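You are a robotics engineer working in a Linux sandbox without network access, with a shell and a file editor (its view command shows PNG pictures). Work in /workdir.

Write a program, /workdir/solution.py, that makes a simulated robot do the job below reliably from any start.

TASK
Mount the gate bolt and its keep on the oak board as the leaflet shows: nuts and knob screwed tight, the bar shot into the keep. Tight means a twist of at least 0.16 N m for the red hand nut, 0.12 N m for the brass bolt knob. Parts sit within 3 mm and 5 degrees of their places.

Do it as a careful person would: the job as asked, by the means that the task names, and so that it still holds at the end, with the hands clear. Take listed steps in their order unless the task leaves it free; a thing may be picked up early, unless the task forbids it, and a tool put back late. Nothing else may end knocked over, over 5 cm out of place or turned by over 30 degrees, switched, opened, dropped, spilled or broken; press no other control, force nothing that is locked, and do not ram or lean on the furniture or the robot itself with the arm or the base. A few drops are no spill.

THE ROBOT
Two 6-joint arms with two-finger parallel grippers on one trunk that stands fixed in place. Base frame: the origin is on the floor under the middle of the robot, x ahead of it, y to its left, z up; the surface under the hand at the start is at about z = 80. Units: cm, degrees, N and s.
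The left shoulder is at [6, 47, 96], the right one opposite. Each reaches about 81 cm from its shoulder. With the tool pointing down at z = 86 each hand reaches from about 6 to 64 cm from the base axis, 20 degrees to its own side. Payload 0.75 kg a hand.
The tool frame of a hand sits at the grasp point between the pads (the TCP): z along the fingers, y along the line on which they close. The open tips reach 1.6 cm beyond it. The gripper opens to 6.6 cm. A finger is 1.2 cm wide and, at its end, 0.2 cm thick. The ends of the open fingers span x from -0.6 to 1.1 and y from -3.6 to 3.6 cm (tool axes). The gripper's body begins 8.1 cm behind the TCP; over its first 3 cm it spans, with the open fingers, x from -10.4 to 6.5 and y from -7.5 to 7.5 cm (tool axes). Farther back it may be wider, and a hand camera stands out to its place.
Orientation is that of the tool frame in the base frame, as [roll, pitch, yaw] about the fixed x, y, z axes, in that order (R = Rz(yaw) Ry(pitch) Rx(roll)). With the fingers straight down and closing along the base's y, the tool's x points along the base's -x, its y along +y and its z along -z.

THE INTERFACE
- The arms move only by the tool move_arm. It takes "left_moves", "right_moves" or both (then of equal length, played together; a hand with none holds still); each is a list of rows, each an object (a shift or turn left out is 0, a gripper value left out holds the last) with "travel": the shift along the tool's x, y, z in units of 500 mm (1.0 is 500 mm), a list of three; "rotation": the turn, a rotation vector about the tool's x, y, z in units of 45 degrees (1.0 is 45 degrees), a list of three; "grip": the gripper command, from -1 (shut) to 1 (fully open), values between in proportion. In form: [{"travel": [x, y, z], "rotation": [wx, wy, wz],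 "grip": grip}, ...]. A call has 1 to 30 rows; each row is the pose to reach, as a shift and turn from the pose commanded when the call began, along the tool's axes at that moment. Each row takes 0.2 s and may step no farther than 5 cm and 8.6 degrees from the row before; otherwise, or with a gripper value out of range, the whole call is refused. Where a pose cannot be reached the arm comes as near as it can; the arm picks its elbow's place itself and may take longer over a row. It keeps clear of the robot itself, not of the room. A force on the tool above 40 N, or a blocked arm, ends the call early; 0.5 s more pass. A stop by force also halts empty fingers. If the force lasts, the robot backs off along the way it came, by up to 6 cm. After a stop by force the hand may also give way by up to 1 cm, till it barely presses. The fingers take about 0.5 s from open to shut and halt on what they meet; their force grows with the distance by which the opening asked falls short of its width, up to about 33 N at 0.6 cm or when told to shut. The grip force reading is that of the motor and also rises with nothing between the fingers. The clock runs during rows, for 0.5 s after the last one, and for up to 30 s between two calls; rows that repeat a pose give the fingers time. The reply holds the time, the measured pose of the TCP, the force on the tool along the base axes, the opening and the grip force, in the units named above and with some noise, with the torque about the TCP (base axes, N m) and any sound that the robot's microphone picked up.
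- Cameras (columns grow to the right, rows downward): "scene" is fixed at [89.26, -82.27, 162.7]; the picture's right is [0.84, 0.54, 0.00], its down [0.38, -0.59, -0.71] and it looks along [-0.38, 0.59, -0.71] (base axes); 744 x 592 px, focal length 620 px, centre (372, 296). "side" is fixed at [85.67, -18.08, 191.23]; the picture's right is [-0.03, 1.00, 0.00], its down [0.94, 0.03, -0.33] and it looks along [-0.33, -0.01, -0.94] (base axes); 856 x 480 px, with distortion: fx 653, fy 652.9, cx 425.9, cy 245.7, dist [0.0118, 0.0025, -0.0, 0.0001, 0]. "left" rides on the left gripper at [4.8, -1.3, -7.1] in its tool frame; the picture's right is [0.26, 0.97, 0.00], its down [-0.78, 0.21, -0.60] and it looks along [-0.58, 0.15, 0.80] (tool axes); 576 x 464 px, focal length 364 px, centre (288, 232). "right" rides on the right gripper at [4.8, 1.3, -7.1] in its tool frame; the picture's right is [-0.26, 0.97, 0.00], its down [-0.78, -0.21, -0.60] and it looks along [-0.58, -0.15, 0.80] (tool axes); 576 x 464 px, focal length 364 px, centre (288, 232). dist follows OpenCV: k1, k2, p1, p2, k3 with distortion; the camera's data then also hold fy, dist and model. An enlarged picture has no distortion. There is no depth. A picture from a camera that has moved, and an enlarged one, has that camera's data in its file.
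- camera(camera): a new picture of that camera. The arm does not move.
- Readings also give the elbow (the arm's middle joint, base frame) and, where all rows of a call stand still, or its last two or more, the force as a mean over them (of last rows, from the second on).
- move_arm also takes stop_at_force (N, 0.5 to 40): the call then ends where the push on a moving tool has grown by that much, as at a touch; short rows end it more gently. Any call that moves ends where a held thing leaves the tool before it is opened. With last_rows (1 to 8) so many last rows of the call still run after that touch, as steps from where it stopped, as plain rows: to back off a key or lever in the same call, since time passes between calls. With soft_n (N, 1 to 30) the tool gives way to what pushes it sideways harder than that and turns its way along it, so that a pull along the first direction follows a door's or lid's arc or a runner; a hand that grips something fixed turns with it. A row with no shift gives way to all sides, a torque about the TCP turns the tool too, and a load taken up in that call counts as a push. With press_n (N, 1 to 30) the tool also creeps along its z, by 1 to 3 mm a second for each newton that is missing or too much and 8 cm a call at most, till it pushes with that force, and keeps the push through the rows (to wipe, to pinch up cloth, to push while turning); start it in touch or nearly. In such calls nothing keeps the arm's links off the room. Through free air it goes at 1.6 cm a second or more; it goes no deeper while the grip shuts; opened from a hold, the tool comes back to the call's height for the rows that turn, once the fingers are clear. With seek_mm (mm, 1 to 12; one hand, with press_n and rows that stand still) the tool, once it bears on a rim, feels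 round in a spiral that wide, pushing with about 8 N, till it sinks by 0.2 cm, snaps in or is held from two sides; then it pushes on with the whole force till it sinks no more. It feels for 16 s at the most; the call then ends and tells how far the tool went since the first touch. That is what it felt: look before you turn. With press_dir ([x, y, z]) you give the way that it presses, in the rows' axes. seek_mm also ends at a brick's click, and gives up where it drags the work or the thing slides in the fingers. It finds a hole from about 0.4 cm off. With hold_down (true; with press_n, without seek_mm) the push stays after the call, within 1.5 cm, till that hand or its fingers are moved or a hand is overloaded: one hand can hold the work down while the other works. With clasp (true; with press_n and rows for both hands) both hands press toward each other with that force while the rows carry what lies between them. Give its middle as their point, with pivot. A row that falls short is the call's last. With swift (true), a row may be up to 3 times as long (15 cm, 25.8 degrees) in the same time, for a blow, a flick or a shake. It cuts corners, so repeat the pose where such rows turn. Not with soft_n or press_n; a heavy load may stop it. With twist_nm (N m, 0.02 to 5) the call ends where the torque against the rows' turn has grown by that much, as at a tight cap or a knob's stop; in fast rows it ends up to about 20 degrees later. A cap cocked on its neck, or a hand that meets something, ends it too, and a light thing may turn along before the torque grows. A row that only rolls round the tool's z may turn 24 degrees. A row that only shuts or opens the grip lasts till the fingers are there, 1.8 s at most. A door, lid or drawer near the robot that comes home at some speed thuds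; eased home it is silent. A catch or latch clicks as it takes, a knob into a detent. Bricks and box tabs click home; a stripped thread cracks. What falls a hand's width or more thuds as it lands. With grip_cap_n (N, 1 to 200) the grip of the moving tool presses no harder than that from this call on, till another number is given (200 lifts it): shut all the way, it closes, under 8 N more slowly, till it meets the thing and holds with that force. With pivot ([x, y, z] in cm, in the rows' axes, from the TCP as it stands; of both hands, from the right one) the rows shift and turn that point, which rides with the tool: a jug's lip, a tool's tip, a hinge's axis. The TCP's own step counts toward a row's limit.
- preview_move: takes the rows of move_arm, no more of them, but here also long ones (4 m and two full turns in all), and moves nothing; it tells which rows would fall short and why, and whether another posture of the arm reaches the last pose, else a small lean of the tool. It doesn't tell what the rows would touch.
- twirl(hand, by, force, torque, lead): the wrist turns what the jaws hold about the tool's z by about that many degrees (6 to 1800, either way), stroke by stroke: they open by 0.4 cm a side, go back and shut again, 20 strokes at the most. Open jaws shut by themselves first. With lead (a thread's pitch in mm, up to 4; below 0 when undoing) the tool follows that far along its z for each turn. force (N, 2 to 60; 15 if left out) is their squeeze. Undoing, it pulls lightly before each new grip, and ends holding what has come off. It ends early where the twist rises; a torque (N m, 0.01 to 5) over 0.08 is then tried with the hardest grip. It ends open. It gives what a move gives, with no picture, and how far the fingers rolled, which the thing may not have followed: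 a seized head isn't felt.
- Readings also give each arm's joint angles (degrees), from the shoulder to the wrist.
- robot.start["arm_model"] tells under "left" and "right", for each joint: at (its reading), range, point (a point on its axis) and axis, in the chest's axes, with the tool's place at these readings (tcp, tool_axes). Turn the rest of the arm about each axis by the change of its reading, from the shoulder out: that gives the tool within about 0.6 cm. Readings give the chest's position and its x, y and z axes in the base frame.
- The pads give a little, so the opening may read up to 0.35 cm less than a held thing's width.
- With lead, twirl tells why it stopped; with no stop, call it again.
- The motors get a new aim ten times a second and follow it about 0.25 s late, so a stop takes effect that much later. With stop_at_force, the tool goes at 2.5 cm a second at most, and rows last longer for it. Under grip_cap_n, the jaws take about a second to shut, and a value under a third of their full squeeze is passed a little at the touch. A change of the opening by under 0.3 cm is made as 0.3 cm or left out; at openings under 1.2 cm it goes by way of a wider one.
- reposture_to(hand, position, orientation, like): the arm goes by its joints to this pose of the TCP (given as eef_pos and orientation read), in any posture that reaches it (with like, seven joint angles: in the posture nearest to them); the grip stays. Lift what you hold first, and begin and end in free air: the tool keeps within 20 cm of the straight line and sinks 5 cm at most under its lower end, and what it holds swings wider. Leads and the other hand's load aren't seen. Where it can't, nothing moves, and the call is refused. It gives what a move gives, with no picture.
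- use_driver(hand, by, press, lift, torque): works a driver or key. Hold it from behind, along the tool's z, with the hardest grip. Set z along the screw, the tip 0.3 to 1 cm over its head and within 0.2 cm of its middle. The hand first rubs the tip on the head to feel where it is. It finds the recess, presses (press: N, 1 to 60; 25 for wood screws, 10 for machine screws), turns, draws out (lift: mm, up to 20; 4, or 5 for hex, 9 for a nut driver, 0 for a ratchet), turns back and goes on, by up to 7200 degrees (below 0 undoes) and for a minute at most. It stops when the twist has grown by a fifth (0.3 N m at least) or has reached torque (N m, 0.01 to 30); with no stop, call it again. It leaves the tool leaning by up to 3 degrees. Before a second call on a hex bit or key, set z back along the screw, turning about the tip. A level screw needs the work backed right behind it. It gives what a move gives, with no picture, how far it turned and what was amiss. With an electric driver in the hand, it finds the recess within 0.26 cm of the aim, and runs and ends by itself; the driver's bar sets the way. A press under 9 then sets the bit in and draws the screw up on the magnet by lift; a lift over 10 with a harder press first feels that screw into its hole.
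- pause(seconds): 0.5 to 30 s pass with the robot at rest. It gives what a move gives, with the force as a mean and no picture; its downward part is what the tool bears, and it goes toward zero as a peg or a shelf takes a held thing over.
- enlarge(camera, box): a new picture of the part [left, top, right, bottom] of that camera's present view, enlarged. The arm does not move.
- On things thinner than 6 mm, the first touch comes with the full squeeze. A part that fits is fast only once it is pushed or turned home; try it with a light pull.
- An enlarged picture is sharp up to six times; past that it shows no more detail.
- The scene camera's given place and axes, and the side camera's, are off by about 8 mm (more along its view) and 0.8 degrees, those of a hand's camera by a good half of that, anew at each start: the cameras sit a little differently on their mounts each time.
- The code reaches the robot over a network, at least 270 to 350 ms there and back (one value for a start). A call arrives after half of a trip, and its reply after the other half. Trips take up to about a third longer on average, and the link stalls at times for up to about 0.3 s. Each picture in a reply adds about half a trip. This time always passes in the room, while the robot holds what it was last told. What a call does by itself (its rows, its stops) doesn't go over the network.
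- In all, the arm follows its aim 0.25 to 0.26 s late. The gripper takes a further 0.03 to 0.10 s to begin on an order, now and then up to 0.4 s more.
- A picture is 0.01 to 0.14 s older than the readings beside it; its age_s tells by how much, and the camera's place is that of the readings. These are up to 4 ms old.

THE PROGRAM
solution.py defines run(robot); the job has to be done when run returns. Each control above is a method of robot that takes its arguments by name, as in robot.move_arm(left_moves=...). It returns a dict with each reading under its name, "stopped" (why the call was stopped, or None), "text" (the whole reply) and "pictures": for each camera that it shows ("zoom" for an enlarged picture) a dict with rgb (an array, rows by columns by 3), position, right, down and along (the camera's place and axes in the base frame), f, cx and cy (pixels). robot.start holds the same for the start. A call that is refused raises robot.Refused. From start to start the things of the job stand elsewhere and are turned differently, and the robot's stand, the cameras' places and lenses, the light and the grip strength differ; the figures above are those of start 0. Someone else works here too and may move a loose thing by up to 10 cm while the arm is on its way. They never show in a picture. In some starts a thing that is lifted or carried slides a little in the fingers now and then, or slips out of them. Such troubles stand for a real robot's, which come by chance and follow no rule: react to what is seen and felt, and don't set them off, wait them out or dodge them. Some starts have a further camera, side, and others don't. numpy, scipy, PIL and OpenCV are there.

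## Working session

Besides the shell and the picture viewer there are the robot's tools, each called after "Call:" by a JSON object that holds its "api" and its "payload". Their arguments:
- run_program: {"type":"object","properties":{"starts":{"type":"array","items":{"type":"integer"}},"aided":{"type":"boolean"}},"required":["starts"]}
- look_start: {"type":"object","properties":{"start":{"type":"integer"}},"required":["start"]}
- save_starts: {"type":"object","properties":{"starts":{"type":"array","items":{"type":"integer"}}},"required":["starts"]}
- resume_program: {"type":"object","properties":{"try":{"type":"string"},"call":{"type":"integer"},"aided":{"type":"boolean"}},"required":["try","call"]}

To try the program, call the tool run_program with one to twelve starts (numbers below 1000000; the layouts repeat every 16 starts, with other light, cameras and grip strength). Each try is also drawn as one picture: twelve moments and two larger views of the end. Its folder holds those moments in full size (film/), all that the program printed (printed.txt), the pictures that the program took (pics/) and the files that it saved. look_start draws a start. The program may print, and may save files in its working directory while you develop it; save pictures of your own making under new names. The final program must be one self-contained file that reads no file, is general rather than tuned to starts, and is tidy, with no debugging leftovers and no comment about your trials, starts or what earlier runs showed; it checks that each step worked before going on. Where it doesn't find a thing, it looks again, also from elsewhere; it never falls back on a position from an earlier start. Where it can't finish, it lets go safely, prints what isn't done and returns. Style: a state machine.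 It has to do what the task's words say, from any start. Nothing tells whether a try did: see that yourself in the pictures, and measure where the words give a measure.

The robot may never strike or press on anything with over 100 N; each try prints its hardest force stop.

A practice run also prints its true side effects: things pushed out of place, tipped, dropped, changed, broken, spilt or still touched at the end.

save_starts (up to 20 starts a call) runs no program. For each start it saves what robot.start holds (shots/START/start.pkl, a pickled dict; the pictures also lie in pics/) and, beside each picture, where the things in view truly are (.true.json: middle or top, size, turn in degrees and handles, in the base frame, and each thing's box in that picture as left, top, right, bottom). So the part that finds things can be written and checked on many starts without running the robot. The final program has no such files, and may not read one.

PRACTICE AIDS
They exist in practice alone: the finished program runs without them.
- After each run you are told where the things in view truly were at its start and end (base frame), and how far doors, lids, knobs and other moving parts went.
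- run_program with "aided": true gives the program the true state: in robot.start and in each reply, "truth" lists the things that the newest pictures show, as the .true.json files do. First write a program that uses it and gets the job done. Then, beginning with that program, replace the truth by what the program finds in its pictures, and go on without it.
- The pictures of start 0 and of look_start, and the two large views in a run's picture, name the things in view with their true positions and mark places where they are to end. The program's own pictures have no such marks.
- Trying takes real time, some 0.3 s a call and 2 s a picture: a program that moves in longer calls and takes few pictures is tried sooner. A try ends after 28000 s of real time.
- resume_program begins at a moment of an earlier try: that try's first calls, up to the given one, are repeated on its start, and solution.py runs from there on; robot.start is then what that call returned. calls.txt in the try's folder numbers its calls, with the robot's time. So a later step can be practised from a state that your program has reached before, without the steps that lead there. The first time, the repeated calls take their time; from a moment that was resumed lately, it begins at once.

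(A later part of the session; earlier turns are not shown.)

```bash
cd /workdir; grep -n "=====\|PRINT\|STOP" runs/030_start32/trace.txt | grep -v SCREW | cut -c1-110 | tail -50; echo; awk '/===== PLAN/{n=NR} {a[NR]=$0} END{}' runs/030_start32/trace.txt; sed -n '/nut 3: done/,$p' runs/030_start32/trace.txt | cut -c1-220 | head -90
```

```text
31:[48 75s] ===== PLAN bolt plate cpu 24
33:[48 75s] ===== PICK bolt plate cpu 26
40:[62 121s] ===== RELAY bolt plate cpu 26
43:[69 136s] ===== PLAN bolt plate cpu 26
45:[69 136s] ===== PICK bolt plate cpu 27
53:[85 166s] ===== SEAT bolt plate cpu 28
62:[101 192s] ===== CHECK bolt plate cpu 28
66:[103 192s] PRINT bolt plate: done
67:[103 192s] ===== PLAN bolt plate cpu 29
69:[103 192s] ===== PICK keep cpu 29
77:[115 215s] ===== RELAY keep cpu 29
80:[122 232s] ===== PLAN keep cpu 30
82:[122 232s] ===== PICK keep cpu 30
90:[139 265s] ===== SEAT keep cpu 30
99:[152 288s] ===== CHECK keep cpu 32
103:[154 288s] PRINT keep: done
104:[154 288s] ===== PLAN keep cpu 33
106:[154 288s] ===== PICK nut 1 cpu 34
113:[164 310s] ===== SEAT nut 1 cpu 34
150:[226 487s] ===== TIGHTEN nut 1 cpu 43
159:[253 535s] ===== TIGHTEN nut 1 cpu 46
163:[267 556s] PRINT nut 1: done
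164:[267 556s] ===== PLAN nut 1 cpu 47
166:[267 556s] ===== PICK nut 2 cpu 48
174:[281 585s] ===== RELAY nut 2 cpu 49
177:[288 598s] ===== PLAN nut 2 cpu 49
179:[288 598s] ===== PICK nut 2 cpu 49
187:[300 621s] ===== SEAT nut 2 cpu 50
227:[369 814s] STOP stopped in row 10 (right hand): the torque grew by the amount asked; the commanded pose is
229:[369 814s] ===== TIGHTEN nut 2 cpu 59
233:[379 830s] PRINT nut 2: done
234:[379 830s] ===== PLAN nut 2 cpu 60
236:[379 830s] ===== PICK nut 3 cpu 61
245:[394 860s] ===== RELAY nut 3 cpu 61
248:[401 874s] ===== PLAN nut 3 cpu 62
250:[401 874s] ===== PICK nut 3 cpu 62
258:[416 901s] ===== SEAT nut 3 cpu 62
313:[513 1140s] STOP stopped in row 3 (right hand): the torque grew by the amount asked; the commanded pose is
315:[513 1140s] ===== TIGHTEN nut 3 cpu 77
319:[525 1155s] PRINT nut 3: done
320:[525 1155s] ===== PLAN nut 3 cpu 79
322:[525 1155s] ===== PICK bar cpu 79
331:[540 1184s] ===== INSERT bar cpu 79
333:[540 1184s] PRINT bar, insert: the left arm cannot reach that far
334:[540 1184s] ===== RECOVER bar cpu 79
337:[550 1202s] ===== SURVEY bar cpu 79
363:[591 1273s] ===== PLAN bar cpu 104
365:[591 1273s] ===== PICK bar cpu 104
371:[601 1313s] ===== INSERT bar cpu 104
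373:[601 1313s] PRINT bar, insert: the left arm cannot reach that far

[525 1155s] PRINT nut 3: done
[525 1155s] ===== PLAN nut 3 cpu 79
[525 1155s] fetch left mount cost 3.4 thing [50.82 22.78 80.56] z[ 0. -0.  1.] yaw106.3 spot None
[525 1155s] ===== PICK bar cpu 79
[526 1156s] realign False lead [-0.01 -0.89 -0.19 -0.09  0.1   0.41]
[528 1165s] travel right to [ 15. -30. 113.] lean 0 miss [ 0.16  0.18 -0.08] q [ 62. -30. 105.   0. 105.  62.]
[529 1169s] travel left to [49.85 26.1  87.63] lean 20 miss [-0.22 -0.25  0.06] q [ 18.  25.  94.  21.  51. -67.]
[530 1169s] identify bar share 0.86 d[ 0.    0.32 -0.48] [-0.1   0.84 -0.95]
[535 1177s] settle 0.086 miss [ 0.06  0.09  0.1   0.35 -0.05 -0.11]
[538 1182s] close_in miss [-0.25 -0.11 -0.26  0.46  0.25  0.1 ] w1.26
[538 1182s] grasp share 0.69 d[ 0.   -0.04 -0.26] [-0.   -1.09  0.14] w1.26
[540 1184s] sight_held share 0.81 d[-0.14 -0.02  0.44] [ 0.08 -1.08 -0.14] w1.26 nominal [-1.1   0.02  1.73]
[540 1184s] ===== INSERT bar cpu 79
[540 1184s] travel left to [39.82  0.85 88.1 ] lean 22 miss [-10.55 -23.2    3.82] q [ 21.  30.  92.  21.  48. -67.]
[540 1184s] PRINT bar, insert: the left arm cannot reach that far
[540 1184s] ===== RECOVER bar cpu 79
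[544 1192s] travel left to [53.57 26.6  84.85] lean 22 miss [ 0.13  0.15 -0.12] q [ 16.  33.  86.  24.  52. -73.]
[545 1192s] sight_held share 0.78 d[-0. -0. -0.] [-0.02  0.06  0.05] w1.26 nominal [-1.1   0.02  1.73]
[550 1202s] ===== SURVEY bar cpu 79
[551 1206s] travel left to [ 15.  30. 113.] lean 0 miss [ 0.1  -0.28 -0.11] q [ 63. -31. 105.  -1. 105.  63.]
[553 1210s] travel right to [ 17. -27. 111.] lean 0 miss [ 0.06 -0.1   0.34] q [ 61. -23. 104.   0. 100.  81.]
[555 1213s] travel right to [ 18.  -7. 110.] lean 0 miss [0.   0.02 0.66] q [ 73.  13.  67.   0. 101.  83.]
[557 1216s] travel right to [ 31.  -5. 106.] lean 0 miss [-0.07 -0.03  0.55] q [ 59.  29.  49.   0. 103.  59.]
[559 1220s] travel right to [ 30. -15. 106.] lean 0 miss [ 0.09 -0.03 -0.24] q [ 53.   8.  80.   0.  92. 128.]
[561 1224s] travel right to [ 40. -11. 104.] lean 12 miss [ 0.19 -0.13  0.37] q [50. 23. 64. -9. 86. 70.]
[563 1227s] travel right to [ 42. -25. 109.] lean 8 miss [ 0.01  0.12 -0.15] q [33.  8. 74. -4. 91. 53.]
[565 1230s] travel right to [ 30. -21. 110.] lean 0 miss [ 0.    0.18 -0.32] q [47. -1. 83.  0. 97. 67.]
[567 1233s] travel right to [ 40. -38. 109.] lean 8 miss [ 0.03 -0.03 -0.26] q [16. -6. 91. -2. 87. 36.]
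[569 1236s] travel right to [ 26. -39. 111.] lean 0 miss [ 0.12  0.17 -0.33] q [ 21. -27. 106.   0. 100.  61.]
[571 1240s] travel right to [ 15. -30. 113.] lean 0 miss [ 0.09  0.2  -0.11] q [ 62. -30. 105.  -0. 105.  62.]
[573 1243s] travel left to [ 17.  27. 111.] lean 0 miss [-0.11 -0.11  0.25] q [ 61. -24. 105.  -0. 100.  82.]
[575 1247s] travel left to [ 18.   7. 110.] lean 0 miss [-0.3   0.06  0.25] q [ 73.  13.  66.  -0. 101.  83.]
[577 1250s] travel left to [ 31.   5. 106.] lean 0 miss [-0.21 -0.17  0.13] q [ 59.  29.  49.  -0. 103.  59.]
[579 1254s] travel left to [ 30.  15. 106.] lean 0 miss [-0.15 -0.03 -0.31] q [ 53.   8.  80.  -0.  92. 128.]
[581 1258s] travel left to [ 40.  11. 104.] lean 12 miss [-0.01  0.    0.13] q [50. 22. 64. -9. 86. 70.]
[583 1261s] travel left to [ 42.  25. 109.] lean 8 miss [ 0.01 -0.06 -0.19] q [33.  8. 74. -4. 91. 53.]
[585 1263s] travel left to [ 30.  21. 110.] lean 0 miss [-0.01 -0.01 -0.32] q [47. -1. 83. -0. 97. 67.]
[587 1267s] travel left to [ 40.  38. 109.] lean 8 miss [ 0.09 -0.04 -0.03] q [16. -7. 92. -1. 87. 36.]
[589 1270s] travel left to [ 26.  39. 111.] lean 0 miss [ 0.23 -0.04 -0.19] q [ 22. -27. 106.   0. 100.  61.]
[591 1273s] travel left to [ 15.  30. 113.] lean 0 miss [ 0.12 -0.06  0.01] q [ 63. -30. 105.  -1. 105.  63.]
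[591 1273s] measure_joints [328, 358] [array([ 0.57,  0.52, -0.82, -0.07, -1.49, -0.82]), array([ 0.24,  0.1 ,  0.15, -2.49, -0.35, -1.27])]
[591 1273s] survey missed [] oak [ 40.06 -15.37  83.57] z[0. 0. 1.] yaw-88.8 
      bar [54.19 24.79 80.6 ] z[-0.  0.  1.] yaw104.6 
      knob [52.91  7.6  81.52] z[-0.32  0.94 -0.12] yaw-70.9
[591 1273s] ===== PLAN bar cpu 104
[591 1273s] fetch left mount cost 3.4 thing [54.19 24.79 80.6 ] z[-0.  0.  1.] yaw104.6 spot None
[591 1273s] ===== PICK bar cpu 104
[592 1302s] travel left to [53.3  28.19 87.65] lean 20 miss [0.26 0.06 0.97] q [ 15.  31.  86.  22.  57. -71.]
[593 1302s] identify bar share 0.81 d[ 0.1  -0.15 -1.14] [ 0.   -1.12 -0.23]
[599 1311s] close_in miss [ 0.17 -0.07  0.25 -0.39 -0.72 -0.12] w1.26
[599 1311s] grasp share 0.78 d[-0.01  0.26  1.06] [-0.    0.53 -0.15] w1.26
[601 1313s] sight_held share 0.79 d[-0.11 -0.04 -0.1 ] [-0.03 -0.93  0.82] w1.26 nominal [-1.12  0.04  1.74]
[601 1313s] ===== INSERT bar cpu 104
[601 1313s] travel left to [39.74  0.73 88.28] lean 20 miss [-13.93 -25.46   3.84] q [ 17.  35.  83.  20.  54. -69.]
[601 1313s] PRINT bar, insert: the left arm cannot reach that far
```

```bash
cd /workdir; grep -v "travel .* to \[ *[0-9.]* *-\?[0-9.]* 1[01][0-9]" runs/030_start33/trace.txt | cut -c1-200 | sed -n '1,200p' | awk 'NR>3' | sed -n '/SEAT bolt plate/,$p' | head -120
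```

```text
[83 164s] ===== SEAT bolt plate cpu 29
[84 168s] travel right to [ 27.94 -25.53  89.05] lean 11 miss [ 0.12 -0.01 -0.43] q [ 40.  -6. 131.  11.  46. -57.]
[86 168s] sight_oak share 0.56 d[-0.03 -0.48  0.18] [-0.05 -0.37  0.35] [ 34.58 -25.58  83.56] z[-0. -0.  1.] yaw-90.0
[86 168s] sight_marks share 0.47 d[ 0.01 -0.02  0.01] [ 0.    0.   -0.03]
[88 172s] sight_held share 0.64 d[ 0.    0.   -0.02] [ 0.26  0.02 -0.15] w1.99 nominal [-3.87  0.05  3.33]
[89 172s] sight_marks share 0.00 d[0. 0. 0.] [0. 0. 0.]
[94 182s] settle 0.086 miss [-0.06 -0.07 -0.01 -0.28  0.16  0.22]
[96 185s] sight_held share 0.62 d[-0.07 -0.09  0.45] [-1.02  5.25  0.8 ] w1.99 nominal [-4.03  0.14  2.89]
[96 185s] lower False part-goal [-0.04  0.1   1.2   5.59  0.42  0.91] entry 1.2
[98 189s] is_fast False
[99 192s] travel right to [ 27.57 -25.21  89.06] lean 6 miss [0.09 0.08 0.16] q [ 44.  -3. 129.   3.  49. -47.]
[101 192s] sight_oak share 0.54 d[-0.01 -0.01  0.08] [-0.04 -0.11  0.08] [ 34.58 -25.56  83.62] z[-0.  0.  1.] yaw-90.0
[101 192s] sight_marks share 0.48 d[-0.   -0.    0.01] [0.   0.   0.02]
[103 196s] sight_held share 0.62 d[ 0.02  0.09 -0.1 ] [ 0.25 -1.29 -0.91] w1.99 nominal [-3.99  0.05  2.99]
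[104 196s] sight_marks share 0.00 d[0. 0. 0.] [0. 0. 0.]
[106 200s] settle 0.017 miss [-0.02 -0.   -0.08 -0.03  0.06  0.3 ]
[108 203s] sight_held share 0.53 d[ 0.57 -0.11  0.87] [-0.21  5.27  1.1 ] w1.99 nominal [-4.13  0.14  2.56]
[108 203s] lower False part-goal [-0.01  0.08  1.21  5.38 -0.19  1.3 ] entry 1.2
[110 208s] is_fast False
[111 210s] travel right to [ 41.59 -25.43  91.07] lean 2 miss [-0.05  0.05  0.1 ] q [ 31.  15.  99.   1.  63. -58.]
[113 210s] sight_oak share 0.63 d[ 0.27 -0.04 -0.02] [-0.27 -0.05  0.17] [ 34.54 -25.84  83.62] z[-0. -0.  1.] yaw-89.9
[113 210s] sight_marks share 0.62 d[-0. -0. -0.] [ 0.    0.   -0.07]
[115 214s] sight_held share 0.52 d[0.04 0.07 0.44] [ 0.39 -0.76 -0.95] w1.99 nominal [-4.11  0.05  2.62]
[116 214s] sight_marks share 0.00 d[0. 0. 0.] [0. 0. 0.]
[121 225s] settle 0.044 miss [ 0.02  0.04  0.19 -0.02 -0.04 -0.07]
[123 227s] sight_held share 0.55 d[ 0.58 -0.03  0.11] [ 0.04 -7.01  0.21] w1.99 nominal [-4.23  0.08  2.02]
[123 227s] lower False part-goal [ 0.02  0.06  1.22  7.22 -0.65  0.81] entry 1.2
[125 233s] is_fast False
[126 235s] travel right to [ 41.54 -25.49  90.97] lean 5 miss [0.02 0.11 0.21] q [ 33.  17.  97.  -5.  68. -54.]
[128 235s] sight_oak share 0.61 d[-0.05  0.04  0.04] [-0.47 -0.31  0.77] [ 34.57 -25.73  83.62] z[0. 0. 1.] yaw-88.2
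[128 235s] sight_marks share 0.59 d[-0.  0. -0.] [-0.   -0.    0.09]
[130 239s] sight_held share 0.62 d[-0.02  0.02 -0.01] [ 0.09 -0.03 -0.19] w1.99 nominal [-4.24  0.06  2.03]
[131 239s] sight_marks share 0.00 d[0. 0. 0.] [0. 0. 0.]
[136 249s] settle 0.114 miss [-0.02  0.11  0.24  0.29  0.15  0.22]
[138 251s] sight_held share 0.64 d[-0.07 -0.03  0.45] [0.01 5.22 0.39] w1.99 nominal [-4.28  0.09  1.57]
[138 251s] lower False part-goal [ 0.04  0.01  1.22  5.4  -0.    0.74] entry 1.2
[140 256s] is_fast False
[140 256s] PRINT bolt plate, seat: the bolt plate does not go on
[140 256s] ===== RECOVER bolt plate cpu 33
[144 265s] travel right to [ 55.8  -36.76  85.28] lean 10 miss [ 0.15 -0.16  0.37] q [ 15.  41.  69.  -9.  75. -54.]
[145 265s] sight_held share 0.68 d[ 0.    0.03 -0.03] [ 0.02 -0.33 -0.34] w1.99 nominal [-4.28  0.06  1.6 ]
[149 273s] ===== SURVEY bolt plate cpu 33
[190 346s] measure_joints [365, 656] [array([-0.52, -0.37,  0.88,  0.54,  1.52, -1.94]), array([-0.36, -0.26,  0.54,  2.36, -0.18,  0.28])]
[190 346s] survey missed [] oak [ 34.52 -25.46  83.41] z[0. 0. 1.] yaw-89.9 
      bolt plate [ 57.14 -32.39  79.84] z[ 0.03 -0.02  1.  ] yaw72.7 
      keep [40.77 -9.11 80.27] z[ 0.44 -0.    0.9 ] yaw2.6 
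      nut [31.99  4.3  80.77] z[-0. -0.  1.] yaw-0.0 
      nut [20.11 -3.75 79.38] z[ 0. -0.  1.] yaw0.0 
      nut [29.28 -5.12 80.68] z[0. 0. 1.] yaw0.0 
      bar [26.7  12.24 82.33] z[ 0. -0.  1.] yaw89.8 
      knob [ 25.9  -18.39  80.76] z[0.25 0.97 0.06] yaw75.7
[190 346s] ===== PLAN bolt plate cpu 60
[190 346s] fetch right mount cost 2.3 thing [ 57.14 -32.39  79.84] z[ 0.03 -0.02  1.  ] yaw72.7 spot None
[190 346s] ===== PICK bolt plate cpu 61
[191 377s] travel right to [ 56.07 -36.72  88.  ] lean 2 miss [ 0.19 -0.01  1.03] q [ 11.  38.  69.   2.  76. -62.]
[192 377s] identify bolt plate share 0.78 d[-0.07  0.43 -0.15] [-2.6   1.67 -0.21]
[200 390s] settle 0.035 miss [ 0.03 -0.01  0.56 -0.12 -0.12  0.03]
[202 392s] close_in miss [-0.02  0.01  0.   -0.05  0.07  0.03] w1.99
[202 392s] grasp share 0.66 d[0.06 0.01 0.01] [ 0.34 -0.14  0.11] w1.99
[204 395s] sight_held share 0.60 d[0.04 0.03 0.51] [ 0.24 -0.13  0.53] w1.99 nominal [-4.41  0.03  2.19]
[204 395s] ===== SEAT bolt plate cpu 62
[205 399s] travel right to [ 41.53 -25.42  90.61] lean 0 miss [-0.15 -0.01 -0.49] q [ 31.  16.  98.  -1.  66. -58.]
[207 399s] sight_oak share 0.61 d[-0.02 -0.35 -0.06] [ 0.32  0.04 -0.2 ] [ 34.2  -25.45  83.4 ] z[-0. -0.  1.] yaw-89.8
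[207 399s] sight_marks share 0.60 d[-0.   -0.01 -0.01] [ 0.    0.   -0.04]
[209 403s] sight_held share 0.53 d[-0.6  0.   0.5] [ 0.    0.05 -0.08] w1.99 nominal [-4.41  0.03  2.19]
[210 403s] sight_marks share 0.00 d[0. 0. 0.] [0. 0. 0.]
[214 412s] settle 0.058 miss [-0.04  0.05  0.11  0.18  0.27 -0.09]
[216 415s] sight_held share 0.59 d[0.03 0.03 0.19] [ 0.72 -2.19  0.22] w1.99 nominal [-4.44  0.06  2.  ]
[216 415s] lower True part-goal [-0.08  0.09  0.82  2.59  0.56  0.28] entry 1.2
[219 421s] ===== CHECK bolt plate cpu 64
[221 421s] sight_oak share 0.58 d[-0.06 -0.02 -0.02] [ 0.06 -0.55  0.21] [ 34.17 -25.39  83.37] z[0. 0. 1.] yaw-89.6
[221 421s] sight_marks share 0.68 d[-0.03  0.01  0.  ] [0.   0.   0.05]
[221 421s] refit bolt plate share 0.71 d[ 0.05  0.05 -0.07] [ 0.32 -0.46 -0.14] [-1.95  0.05 -0.07] z[-0.01 -0.01  1.  ] yaw-0.1
[221 421s] PRINT bolt plate: done
[221 421s] ===== PLAN bolt plate cpu 65
[221 421s] fetch right mount cost 2.6 thing [40.77 -9.11 80.27] z[ 0.44 -0.    0.9 ] yaw2.6 spot None
[221 421s] ===== PICK keep cpu 65
[222 428s] travel right to [43.1  -9.22 88.69] lean 16 miss [-0.14  0.17  0.3 ] q [  41.   51.   44.   11.   97. -140.]
[223 428s] identify keep share 0.78 d[-0.3   0.14 -0.02] [-0.85 -3.43 -0.4 ]
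[227 434s] settle 0.061 miss [ 0.01  0.06  0.03  0.23 -0.39 -0.03]
[230 439s] close_in miss [ 0.02  0.04 -0.08  0.24  0.22 -0.02] w1.93
[230 439s] grasp share 0.51 d[ 0.   -0.03  0.04] [-0.31 -1.86  0.14] w1.93
[232 441s] sight_held share 0.79 d[-0.12  0.01  0.03] [0.71 3.06 0.15] w1.93 nominal [ 0.05 -0.01  2.76]
[232 441s] ===== SEAT keep cpu 65
[233 446s] travel right to [ 34.24 -28.86  89.08] lean 14 miss [ 0.08 -0.12 -0.3 ] q [ 39.   9. 113. -11.  67. -47.]
[235 446s] sight_oak share 0.59 d[ 0.01  0.04 -0.02] [ 0.12 -0.39 -0.22] [ 34.2  -25.36  83.42] z[ 0. -0.  1.] yaw-89.6
[235 446s] sight_marks share 0.61 d[ 0.   -0.01  0.01] [ 0.   -0.    0.02]
[237 450s] sight_held share 0.65 d[-0.   -0.    0.06] [-0.39  1.73  0.16] w1.93 nominal [ 0.07 -0.01  2.7 ]
[238 450s] sight_marks share 0.00 d[0. 0. 0.] [0. 0. 0.]
[240 455s] settle 0.030 miss [-0.03 -0.01  0.11  0.14 -0.33  0.  ]
[242 457s] sight_held share 0.69 d[-0.   -0.13  0.03] [-3.54 -1.5  -0.6 ] w1.96 nominal [0.07 0.12 2.68]
[242 457s] lower True part-goal [ 0.06  0.07  0.98 -1.55  3.15 -0.06] entry 1.2
[245 463s] ===== CHECK keep cpu 66
[247 463s] sight_oak share 0.51 d[-0.  -0.  -0.1] [ 0.04 -0.78 -0.13] [ 34.18 -25.36  83.38] z[0. 0. 1.] yaw-89.6
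[247 463s] sight_marks share 0.34 d[-0. -0. -0.] [-0.   -0.    0.04]
[247 463s] refit keep share 0.52 d[-0.06  0.24  1.14] [-5.82 -1.6   0.35] [6.64 0.24 1.14] z[-0.03  0.1   0.99] yaw0.4
[247 463s] PRINT keep, check: the keep does not lie in its place
[247 463s] ===== RECOVER keep cpu 67
[251 472s] ===== SURVEY keep cpu 68
[292 544s] measure_joints [641, 742] [array([-0.83, -0.59,  1.08,  1.02,  1.2 , -2.  ]), array([-0.45, -0.81,  1.36,  2.5 , -0.82,  0.25])]
[292 544s] survey missed [] oak [ 34.5  -25.34  83.42] z[ 0.01 -0.01  1.  ] yaw-90.2 
      keep [ 34.65 -31.8   84.5 ] z[ 0.1 -0.   1. ] yaw90.0 
      nut [32.04  4.37 80.72] z[0. 0. 1.] yaw0.0 
      nut [20.07 -3.59 79.72] z[ 0. -0.  1.] yaw0.0 
      nut [29.29 -5.05 80.75] z[0. 0. 1.] yaw0.0 
      bar [26.71 12.4  82.32] z[-0. -0.  1.] yaw89.6 
      knob [ 25.86 -18.17  80.81] z[0.26 0.96 0.07] yaw74.8
[292 544s] ===== PLAN keep cpu 99
[292 544s] fetch right mount cost 4.8 thing [ 34.65 -31.8   84.5 ] z[ 0.1 -0.   1. ] yaw90.0 spot None
[292 544s] ===== PICK keep cpu 99
[293 578s] travel right to [ 35.49 -31.5   93.16] lean 6 miss [-0.09 -0.04  0.24] q [ 26.   4. 111.   3.  70. -65.]
[294 578s] identify keep share 0.58 d[-0.19  0.18 -0.17] [-1.46  0.14  0.29]
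[297 582s] grasp share 0.43 d[ 0.03  0.02 -0.06] [-0.2   0.49 -0.1 ] w3.81
[297 582s] PRINT keep, pick: the keep is not where it was
```

```bash
cd /workdir; cat dev/ov.py; ls runs/030_start33/ov | head -60 | tr '\n' ' '; python dev/ov.py 030_start33 84 97
```

```text
import sys,glob,cv2,numpy as np
# ov.py RUN first last [filter]
fs=[f for f in sorted(glob.glob(f'/workdir/runs/{sys.argv[1]}/ov/*.jpg')) if int(sys.argv[2])<=int(f.split('/')[-1][:4])<=int(sys.argv[3]) and (len(sys.argv)<5 or any(w in f for w in sys.argv[4].split(',')))]
t=[]
for f in fs:
    im=cv2.imread(f);t+=[im[40:440,i:i+480].copy() for i in range(0,im.shape[1],480)];t[-im.shape[1]//480][:20]=im[:20,:480]
t=t[:12];n=4 if len(t)>6 else 3
while len(t)%n:t.append(0*t[0])
im=np.vstack([np.hstack(t[i:i+n]) for i in range(0,len(t),n)]);cv2.imwrite('/tmp/a.png',cv2.resize(im,None,fx=.8,fy=.8,interpolation=cv2.INTER_AREA) if n==4 else im)
0050_first.jpg 0057_grasp.jpg 0059_held.jpg 0061_held.jpg 0068_first.jpg 0070_first.jpg 0081_grasp.jpg 0083_held.jpg 0086_marks.jpg 0086_oak.jpg 0088_held.jpg 0089_marks.jpg 0096_held.jpg 0101_marks.jpg 0101_oak.jpg 0103_held.jpg 0104_marks.jpg 0108_held.jpg 0113_marks.jpg 0113_oak.jpg 0115_held.jpg 0116_marks.jpg 0123_held.jpg 0128_marks.jpg 0128_oak.jpg 0130_held.jpg 0131_marks.jpg 0138_held.jpg 0145_held.jpg 0192_first.jpg 0202_grasp.jpg 0204_held.jpg 0207_marks.jpg 0207_oak.jpg 0209_held.jpg 0210_marks.jpg 0216_held.jpg 0221_marks.jpg 0221_oak.jpg 0221_refit.jpg 0223_first.jpg 0230_grasp.jpg 0232_held.jpg 0235_marks.jpg 0235_oak.jpg 0237_held.jpg 0238_marks.jpg 0242_held.jpg 0247_marks.jpg 0247_oak.jpg 0247_refit.jpg 0294_first.jpg 0297_grasp.jpg 
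```

View /tmp/a.png

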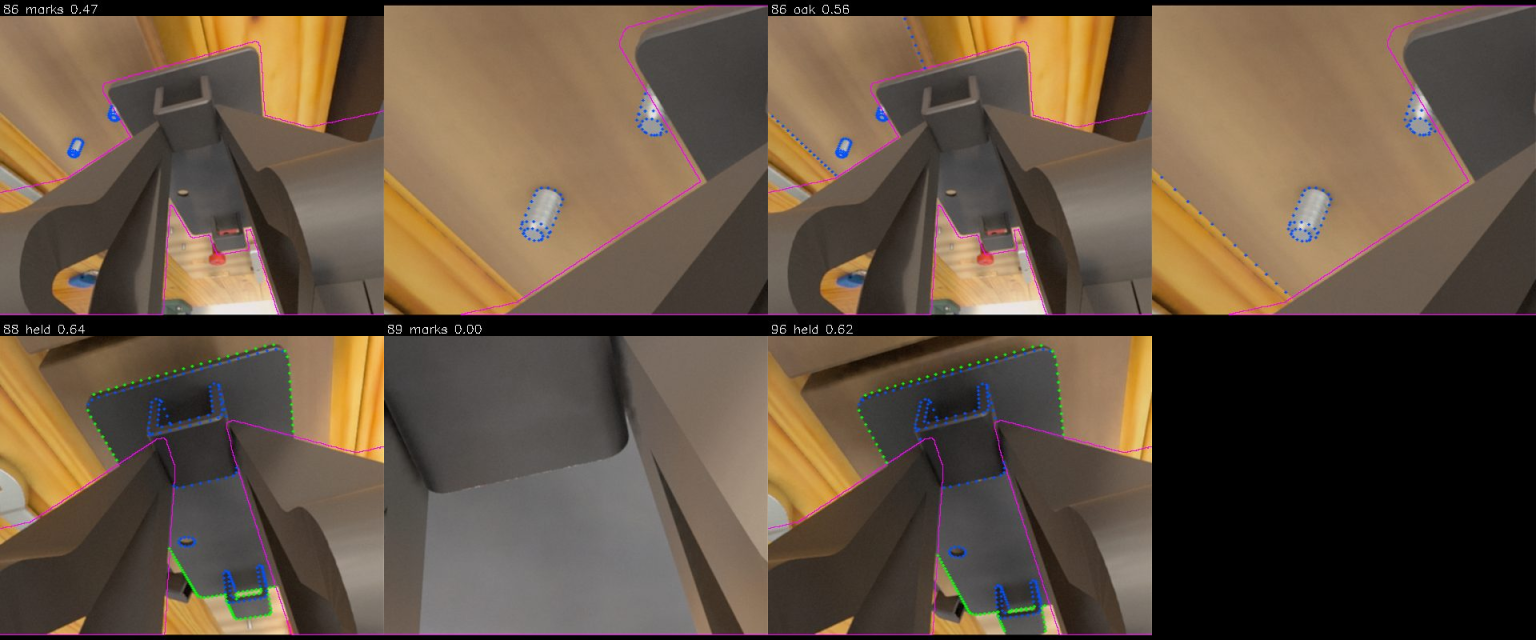

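```bash
cd /workdir; cat dev/src/20_shape.py
```

```text
# ---------------------------------------------------------------- shapes, and fitting them to pictures

# A material is told from its surroundings by one mix of R, G and B that is higher inside it.
ANY, BLACK, RED, STEEL, SHADE = range(5)
SIGHT_LINE = np.r_[0.1:1:0.1, 1:4.5:0.2][:, None]
MIX = np.array([[0, 0, 0], [-1, 0, 0.6], [1, -2, 1], [-0.35, 0, 1], [-0.6, -0.3, 0]], float)


class Shape:
    """The edges of a rigid thing, with enough of its volume to tell which of them a camera sees."""

    def __init__(self, step):
        self.step, self.rows, self.limbs, self.boxes, self.rounds = step, [], [], [], []

    def edge(self, a, b, n1, n2, kind=ANY, smooth=False, weight=1.0, face=False):
        a, b = np.array(a, float), np.array(b, float)
        length = np.linalg.norm(b - a)
        count = max(1, round(length / self.step))
        weight *= min(1.0, length / self.step)
        for t in (np.arange(count) + 0.5) / count:
            self.rows.append([*(a + t * (b - a)), *((b - a) / length), *n1, *n2, kind, smooth, weight, face])

    def prism(self, outline, lo, hi, kind, axes=(0, 1, 2), weights=(1.0, 1.0), face=False):
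        """An anticlockwise outline in the first two axes, drawn out along the third."""
        A = np.eye(3)[list(axes)]
        pts = np.array(outline, float) @ A[:2]
        sides = unit(np.roll(pts, -1, 0) - pts)
        normals = np.cross(sides, A[2])
        for i, a in enumerate(pts):
            b = pts[(i + 1) % len(pts)]
            if weights[0]:
                self.edge(a + lo * A[2], b + lo * A[2], -A[2], normals[i], kind, weight=weights[0])
            self.edge(a + hi * A[2], b + hi * A[2], A[2], normals[i], kind, weight=weights[1], face=face)
            if weights[0]:
                smooth = normals[i] @ normals[i - 1] > 0.5
                self.edge(a + lo * A[2], a + hi * A[2], normals[i - 1], normals[i], kind, smooth, weights[0])

    def ring(self, centre, r, n1, n2, kind, weight=1.0, count=None, face=False, smooth=False):
        """A circle about z; the normals of the faces that meet in it are given as (outward, up)."""
        count = count or max(12, round(2 * np.pi * r / self.step))
        for t in np.arange(count) * 2 * np.pi / count:
            out, up = np.array([np.cos(t), np.sin(t), 0]), np.array([0, 0, 1.0])
            self.rows.append([*(centre + r * out), -out[1], out[0], 0, *(n1[0] * out + n1[1] * up),
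                              *(n2[0] * out + n2[1] * up), kind, smooth, weight, face])

    def lathe(self, xy, profile, kind, weight=1.0, foot=1.0):
        """A turned body; the profile lists (radius, height) from the bottom up."""
        pts = np.array(profile, float)
        sides = unit(np.diff(pts, axis=0))
        normals = np.vstack([[0, -1], sides[:, ::-1] * [1, -1], [0, 1]])
        for i, (r, z) in enumerate(pts):
            if i or foot:
                self.ring(np.array([*xy, z]), r, normals[i], normals[i + 1], kind, weight * (1 if i else foot),
                          smooth=normals[i] @ normals[i + 1] > 0.9)
        for a, b, n in zip(pts, pts[1:], normals[1:]):
            if b[1] > a[1]:
                self.limbs.append((np.array([*xy, 0.0]), a, b, n, kind, weight))
        self.rounds.append((np.array(xy, float), pts))

    def solid(self, lo, hi):
        self.boxes.append((np.array(lo, float), np.array(hi, float)))

    def inside(self, P, margin=0.03):
        hit = np.zeros(P.shape[:-1], bool)
        for lo, hi in self.boxes:
            hit |= ((P > lo + margin) & (P < hi - margin)).all(-1)
        for xy, pts in self.rounds:
            r = np.interp(P[..., 2], pts[:, 1], pts[:, 0], left=0, right=0)
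            hit |= np.hypot(P[..., 0] - xy[0], P[..., 1] - xy[1]) < r - margin
        return hit

    def seen(self, eye):
        """Points of the edges seen from eye: place, tangent, outward direction, material and weight."""
        rows = [np.asarray(self.rows)]
        self.rows = rows[0]
        for origin, a, b, n, kind, weight in self.limbs:
            d = eye - origin
            reach = (a[0] * n[0] - (d[2] - a[1]) * n[1]) / (n[0] * max(np.hypot(*d[:2]), 1e-6))
            if abs(reach) < 1:
                count = max(1, round(np.linalg.norm(b - a) / min(self.step, 0.2)))
                for t in np.arctan2(d[1], d[0]) + np.arccos(reach) * np.array([1, -1]):
                    B = np.array([[np.cos(t), np.sin(t), 0], [0, 0, 1]])
                    normal, look = n @ B, 0.01 * unit(d - a @ B)
                    rows.append([[*(origin + (a + s * (b - a)) @ B), *(unit(b - a) @ B), *(normal + look),
                                  *(normal - look), kind, 1, weight, 0] for s in (np.arange(count) + 0.5) / count])
        rows = np.vstack(rows)
        to_eye = unit(eye - rows[:, :3])
        f1, f2 = (rows[:, 6:9] * to_eye).sum(1) > 0, (rows[:, 9:12] * to_eye).sum(1) > 0
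        keep = (f1 ^ f2) | (f1 & f2 & (rows[:, 13] == 0))
        rows, to_eye, crease, f1 = rows[keep], to_eye[keep], (f1 & f2)[keep], f1[keep]
        line = to_eye[:, None] * SIGHT_LINE
        keep = ~self.inside(rows[:, None, :3] + line).any(1)
        face = (rows[:, 15] > 0) & f1
        inner = ~face & (crease | self.inside(rows[:, None, :3] - line).any(1))
        out = np.where(face[:, None], rows[:, 9:12] - rows[:, 6:9] * (rows[:, 6:9] * rows[:, 9:12]).sum(1)[:, None],
                       rows[:, 6:9] + rows[:, 9:12])
        kind = np.where(inner, ANY, rows[:, 12]).astype(int)
        weight = rows[:, 14] * np.where(inner, 0.4, 1.0)
        return rows[keep, :3], rows[keep, 3:6], out[keep], kind[keep], weight[keep]


class Group:
    """Shapes at given poses that are fitted as one. Screens are further shapes that only hide them;
    if marks are given, only the edges close to these points count."""

    def __init__(self, members, screens=(), marks=None):
        self.members, self.screens, self.marks = list(members), list(screens), marks

    def seen(self, eye):
        found = []
        for i, (shape, T) in enumerate(self.members):
            P, D, out, kind, weight = shape.seen(apply(inv(T), eye))
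            P, free = apply(T, P), np.ones(len(P), bool)
            if self.marks is not None:
                free = np.linalg.norm(P[:, None] - self.marks, axis=2).min(1) < 0.9
            line = P[:, None] + unit(eye - P)[:, None] * SIGHT_LINE
            for other, place in self.members[:i] + self.members[i + 1:] + self.screens:
                free &= ~other.inside(apply(inv(place), line)).any(1)
            found.append([a[free] for a in (P, D @ T[:3, :3].T, out @ T[:3, :3].T, kind, weight)])
        return [np.concatenate(a) for a in zip(*found)]


def rounded(a, b, r):
    turn = np.radians([0, 30, 60, 90])
    return [((a - r) * sx + r * np.cos(t + k * np.pi / 2), (b - r) * sy + r * np.sin(t + k * np.pi / 2))
            for k, (sx, sy) in enumerate([(1, 1), (-1, 1), (-1, -1), (1, -1)]) for t in turn]


SHEET, GUIDE_TOP, GUIDE_OUT, GUIDE_IN, HOLE_Y, HOLE_R = 0.3, 2.0, 0.97, 0.73, 2.0, 0.36


def fitting(half, guides, holes):
    """The bolt plate or the keep: a sheet with holes, under square guides that run along x."""
    s = Shape(0.25)
    s.prism(rounded(half, 2.9, 0.4), 0, SHEET, BLACK, weights=(0.7, 1.0))
    s.solid([-half + 0.05, -2.85, 0], [half - 0.05, 2.85, SHEET])
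    o, i, top, roof = GUIDE_OUT, GUIDE_IN, GUIDE_TOP, GUIDE_TOP - GUIDE_OUT + GUIDE_IN
    arch = [(i, SHEET), (o, SHEET), (o, top - 0.2), (o - 0.06, top - 0.06), (o - 0.2, top), (0.2 - o, top),
            (0.06 - o, top - 0.06), (-o, top - 0.2), (-o, SHEET), (-i, SHEET), (-i, roof), (i, roof)]
    for x in guides:
        s.prism(arch, x - 1, x + 1, BLACK, axes=(1, 2, 0))
        s.solid([x - 1, 0.05 - o, roof], [x + 1, o - 0.05, top])
        s.solid([x - 1, i, 0], [x + 1, o, top - 0.1])
        s.solid([x - 1, -o, 0], [x + 1, -i, top - 0.1])
    for x, y in holes:
        s.ring(np.array([x, y, SHEET]), HOLE_R, (0, 1), (-1, 0), ANY, 1.2)
    return s


OAK_TOP, STUD_TOP, PLATE_X, KEEP_X = 3.6, 1.2, -2.0, 6.7
STUDS = [(PLATE_X - 1, 2), (PLATE_X + 1, -2), (KEEP_X, -2)]
TRAY_STANDS = [((x - a, y - b, 0), (x + a, y + b, 0.85)) for x, y, a, b in (
    (-12, -4.8, 0.35, 1.5), (-2, -4.8, 0.35, 1.5), (-13, 3.1, 0.35, 2.6), (-5, 3.1, 0.35, 2.6), (6.9, -3.3, 1.7, 1.5),
    (2.5, 5, 0.25, 0.25), (8.25, 5, 0.25, 0.25), (14, 5, 0.25, 0.25))]
LEAFLET_PANEL, LEAFLET_SLOPE = 30.0, rot(-28 * X)


def stud(s, xy, top=STUD_TOP, weight=2.0):
    s.lathe(xy, [(0.3, 0), (0.3, top - 0.12), (0.2, top)], STEEL, weight, foot=0.3)


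def oak_board():
    s = Shape(0.4)
    for a, b in ((-10.5, 4.66), (5.06, 10.5)):
        s.solid([a, -5, -OAK_TOP], [b, 5, 0])
        for y in (-4.98, 4.98):
            s.edge((a, y, -0.03), (b, y, -0.03), Z, np.sign(y) * Y)
        for x, side in ((a, -1), (b, 1)):
            s.edge((x, -5, -0.03), (x, 5, -0.03), Z, side * X)
    for xy in STUDS:
        stud(s, xy)
    stud(s, (KEEP_X, 2), 0.9)
    return s


def hand_nut():
    s = Shape(0.15)
    s.lathe((0, 0), [(0.65, 0), (0.65, 1.8), (1.19, 1.8), (1.19, 2.8)], RED, foot=0.7)
    s.ring(np.array([0, 0, 2.8]), 0.32, (0, 1), (-1, 0), ANY)
    return s


def knob():
    s = Shape(0.15)
    s.lathe((0, 0), [(0.2, 0), (0.3, 0.12), (0.3, 0.7), (0.55, 0.7), (0.55, 3.0), (1.25, 3.4), (1.25, 4.3),
                     (1.05, 4.58), (0.6, 4.75), (0.05, 4.8)], ANY)
    return s


def steel_bar(hole):
    s = Shape(0.3)
    h = 0.65
    for k in range(4):
        R = rot([90 * k, 0, 0])
        up, side = R @ [0, 0, 1.0], R @ [0, 1.0, 0]
        s.edge(R @ [-8.2, h, h], R @ [8.2, h, h], up, side, ANY)
        for e in (-1, 1):
            slope = unit(up * 0.3 + [0.15 * e, 0, 0])
            s.edge(R @ [8.5 * e, -0.5, 0.5], R @ [8.5 * e, 0.5, 0.5], slope, (e, 0, 0), ANY, weight=3)
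    if hole:
        s.ring(h * Z, 0.32, (0, 1), (-1, 0), ANY, 4.0, count=16)
    s.solid([-8.4, -h, -h], [8.4, h, h])
    return s


def parts_board():
    s = Shape(0.6)
    s.prism([(16.5, 8.5), (-16.5, 8.5), (-16.5, -8.5), (16.5, -8.5)], -0.9, 0, ANY, weights=(0, 1.0))
    for lo, hi in TRAY_STANDS:
        s.prism([hi[:2], (lo[0], hi[1]), lo[:2], (hi[0], lo[1])], 0, hi[2], ANY, weights=(0, 2.0))
    return s


def leaflet():
    s = Shape(0.8)
    foot, top = np.array([0, -9.65, 0.1]), np.array([0, -9.65, 0]) + LEAFLET_PANEL * LEAFLET_SLOPE[:, 2]
    front = -LEAFLET_SLOPE[:, 1]
    for side in (-1, 1):
        s.edge(foot + 21 * side * X, top + 21 * side * X, front, side * X)
        s.edge((21 * side, -9.65, 0.2), (21 * side, 9.65, 0.2), Z, side * X)
    s.edge(foot - 21 * X, foot + 21 * X, front, -Z)
    s.edge(top - 21 * X, top + 21 * X, front, Y)
    return s


def candidates(view, uv, normal, kind, span):
    """Looks across each edge point for steps in colour: the best three, as offsets and strengths."""
    step = max(0.5, span / 12)
    s = np.arange(-span - 2 * step, span + 2.01 * step, step)
    along = normal[:, ::-1] * [1, -1]
    grid, side = uv[:, None] + s[:, None] * normal[:, None], along[:, None] * max(1.2, step)
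    strips = view.sample(np.hstack([grid - side, grid, grid + side]), max(0.7, 0.7 * step))
    strip = strips.reshape(len(uv), 3, len(s), 3).mean(1)
    change = strip[:, 2:] - strip[:, :-2]
    level = np.sqrt(strip[:, 1:-1].mean(2) + 25)
    plain = np.linalg.norm(change, axis=2) * 0.5
    strength = np.where(kind[:, None] == ANY, plain, -np.einsum("nsc,nc->ns", change, MIX[kind])) / level
    a, b, c = strength[:, :-2], strength[:, 1:-1], strength[:, 2:]
    peak = np.where((b > a) & (b >= c) & (b > 0), b, 0)
    offset = s[2:-2] + step * 0.5 * (a - c) / np.minimum(a - 2 * b + c, -1e-6)
    best = np.argsort(-peak, axis=1)[:, :3]
    peak, offset = np.take_along_axis(peak, best, 1), np.take_along_axis(offset, best, 1)
    return np.where(peak > 0, offset, 0), peak ** 2 / (peak ** 2 + 0.25) * (peak / (peak[:, :1] + 1e-6)) ** 0.5


def edge_points(shape, T, view):
    P, D, out, kind, weight = shape.seen(apply(inv(T), view.T[:3, 3]))
    W = apply(T, P)
    uv = view.project(W)
    tangent = view.project(W + 0.01 * D @ T[:3, :3].T) - uv
    normal = unit(tangent[:, ::-1] * [1, -1] + 1e-9)
    normal *= np.where((normal * (view.project(W + 0.01 * out @ T[:3, :3].T) - uv)).sum(1) < 0, -1, 1)[:, None]
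    depth = view.depth(W)
    weight = weight * np.clip(np.linalg.norm(tangent, axis=1) * depth / view.f / 0.007, 0, 1)
    ok = view.shows(W)
    return P[ok], uv[ok], normal[ok], kind[ok], weight[ok], depth[ok]


NUDGES = [nudged(np.eye(4), 1e-3 * e) for e in np.eye(6)]


def fit(sights, T, sigma, spans, prior=None, frame=np.eye(4)):
    """Moves the pose T until a shape's edges lie on the pictures' edges; sights pairs shapes with views.

    sigma (cm and degrees, at and along a frame in the shape) is how far it may stray from the prior pose,
    and spans are how far the edges are sought in each round. Returns the pose and the share of edges found.
    """
    prior = T if prior is None else prior
    R, p = frame[:3, :3], frame[:3, 3]
    A = np.block([[R.T, np.radians(np.cross(p, R.T))], [np.zeros((3, 3)), R.T]]) / np.asarray(sigma)[:, None]
    stiff, share = A.T @ A, 0.0
    for span in spans:
        parts = []
        for shape, view in sights:
            P, uv, normal, kind, weight, depth = edge_points(shape, T, view)
            if len(P) < 6:
                continue
            scale = view.f / np.median(depth)
            pixels = max(2.5, span * scale)
            offset, strength = candidates(view, uv, normal, kind, pixels)
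            J = np.stack([((view.project(apply(T @ step, P)) - uv) * normal).sum(1) * 1e3 for step in NUDGES], 1)
            noise = np.full(len(P), np.hypot(0.4, 0.012 * scale))
            parts.append((J, offset, strength, weight, np.full(len(P), pixels), noise))
        if not parts:
            return T, 0.0
        J, offset, strength, weight, pixels, noise = (np.concatenate(a) for a in zip(*parts))
        away = inv(T) @ prior
        x0, x = np.r_[away[:3, 3], rotvec(away[:3, :3])], np.zeros(6)
        for width in (0.7, 0.5, 0.4, 0.3, 0.22, 0.16, 0.16):
            tolerance = np.maximum(width * pixels, 1.3 * noise)
            miss = offset - (J @ x)[:, None]
            like = strength * np.exp(-0.5 * (miss / tolerance[:, None]) ** 2)
            total = like.sum(1) + 1e-9
            w = weight * total / (total + 0.15) / np.maximum(tolerance, noise) ** 2
            H = J.T @ (J * w[:, None]) + stiff
            x = x + np.linalg.solve(H, J.T @ (w * (like * miss).sum(1) / total) + stiff @ (x0 - x))
        T = nudged(T, x)
        near = strength * np.exp(-0.5 * ((offset - (J @ x)[:, None]) / (2.5 * noise[:, None])) ** 2)
        share = near.max(1) @ weight / weight.sum()
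    return T, share


def surest(fits):
    return max(fits, key=lambda found: found[1], default=(None, 0.0))


FINGER_TIP = 1.6
PAD = np.array([0.33, 0, FINGER_TIP])  # midway between the fingertips, in the tool's frame


def finger_corners(side, width, length):
    """The four corners of a finger's section at that distance from its tip, in the tool's frame."""
    x0, x1 = -0.163 - 0.367 * length, 0.83 + 0.189 * length
    y0, y1 = width / 2 + 0.1 * length, width / 2 + 0.147 + 0.455 * length
    return np.array([[x, side * y, FINGER_TIP - length] for x, y in ((x0, y0), (x1, y0), (x1, y1), (x0, y1))])


def fingers(width):
    s = Shape(0.12)
    for side in (-1, 1):
        tip, root = finger_corners(side, width, 0), finger_corners(side, width, 4.0)
        normals = unit(np.cross(np.roll(tip, -1, 0) - tip, tip - root)) * side
        for i in range(4):
            s.edge(tip[i], root[i], normals[i - 1], normals[i], BLACK, weight=0.4)
            s.edge(tip[i], tip[(i + 1) % 4], (0, 0, 1), normals[i], BLACK, weight=2.0)
    return s


@functools.cache
def hand_balls(opening, sign, lengths=(0.45, 1.1, 2, 3.2, 4.5, 6)):
    """The hand's bulk as balls (x, y, z, radius) in the tool's frame."""
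    balls = [[*p, 0] for side in (-1, 1) for length in lengths for p in finger_corners(side, opening, length)]
    for side in (-1, 1):
        balls += [[0, side * (opening / 2 + 2.2), -6.5, 2.2], [0, side * 2.8, -9.3, 2.7],
                  [-0.5, side * 5.7, -9.3, 2.2], [0.5, side * 5.7, -9.3, 2.2], [-8.3, side * 0.8, -10.4, 2.9]]
    return np.array(balls + [[-4.5, 0, -11.3, 2.9], [5.5, -1.3 * sign, -7.9, 1.6], [0, 0, -13, 3.7], [0, 0, -17, 3.5]])


def placed(T, balls):
    return np.c_[apply(T, balls[:, :3]), balls[:, 3]]


def apart(a, b):
    """How far each of the balls a is from the nearest of the balls b."""
    return (np.linalg.norm(a[:, None, :3] - b[:, :3], axis=2) - b[:, 3]).min(1) - a[:, 3]
```

```bash
cd /workdir; sed -n '/^class Thing\|^@dataclass/,$p' dev/src/50_find.py | sed -n '1,400p' | awk '/^def hole_depth/,/^$/' ; grep -n "^def \|^class \|    def " dev/src/50_find.py dev/src/40_calib.py | cut -d: -f2- | tr -s ' ' | cut -c1-110
```

```text
def hole_depth(bar, views):
    """How much darker than the rest the middle of the bar's z face is; UNSEEN if no picture shows it."""
    line = apply(bar, np.c_[np.linspace(-2, 2, 41), np.zeros(41), np.full(41, 0.65)])
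    dips, weights = [UNSEEN], [1.0]
    for view in views:
        to_eye = view.T[:3, 3] - line[20]
        size = unit(to_eye) @ bar[:3, 2] * view.f / np.linalg.norm(to_eye)
        if size > 3 and view.shows(line[10:31]).all():
            own, _ = fit([(BAR.shape, view)], bar, (0.01, 0.3, 0.3, 0.1, 1, 1), (0.4, 0.25))
            light = view.sample(view.project(apply(own @ inv(bar), line))[None])[0, :, 1]
            dips.append(1 - (light[13:28].min() + 10) / (np.percentile(light, 40) + 10))
            weights.append(min(size, 12) ** 2 / 9)
    return np.average(dips, weights=weights)

5:def box(lo, hi, T=np.eye(4)):
10:def rod(radius, lo, hi):
18:def corners(boxes, T=np.eye(4), signs=BOX_CORNERS):
22:def fitting_boxes(half, guides):
28:class Kind:
43: def __post_init__(self):
74:class Thing:
79: def corners(self):
83: def middle(self):
87: def boxes(self):
91:def edge_field(image):
97:def colour_map(view, colour):
112:def plan_view(views, colour, grid):
126:def footprint(boxes, T, scale, margin=1.5):
136:def under(boxes, grid, margin):
146:def likely_places(kind, views, region, level, count, taken=()):
171:def examine(kind, T, views, shape=None):
181:def identify(kind, poses, views):
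187:def search(kind, views, region, level, taken=(), count=3):
200:def hole_depth(bar, views):
215:def hole_up(bar, views):
220:class Bench:
223: def __init__(self):
229: def on_oak(self, name):
232: def things(self, but=None):
237: def boxes(self, but=None):
240: def ground(self, but=None):
253: def clutter(self):
261: def assembly(self, but=None, marks=None):
267: def refit(self, name, views, sigma, spans):
277: def survey(self, views, wanted):
300: def find_oak(self, views, region):
313: def find(self, kind, views, region, but=None):
5:def measure_mount(arm):
21:def level_grid(low, high, z, scale):
26:def from_above(view, grid):
32:def table_matches(views):
58:def measure_joints(arms, views):
65: def cameras(x):
70: def misfit(x):
```

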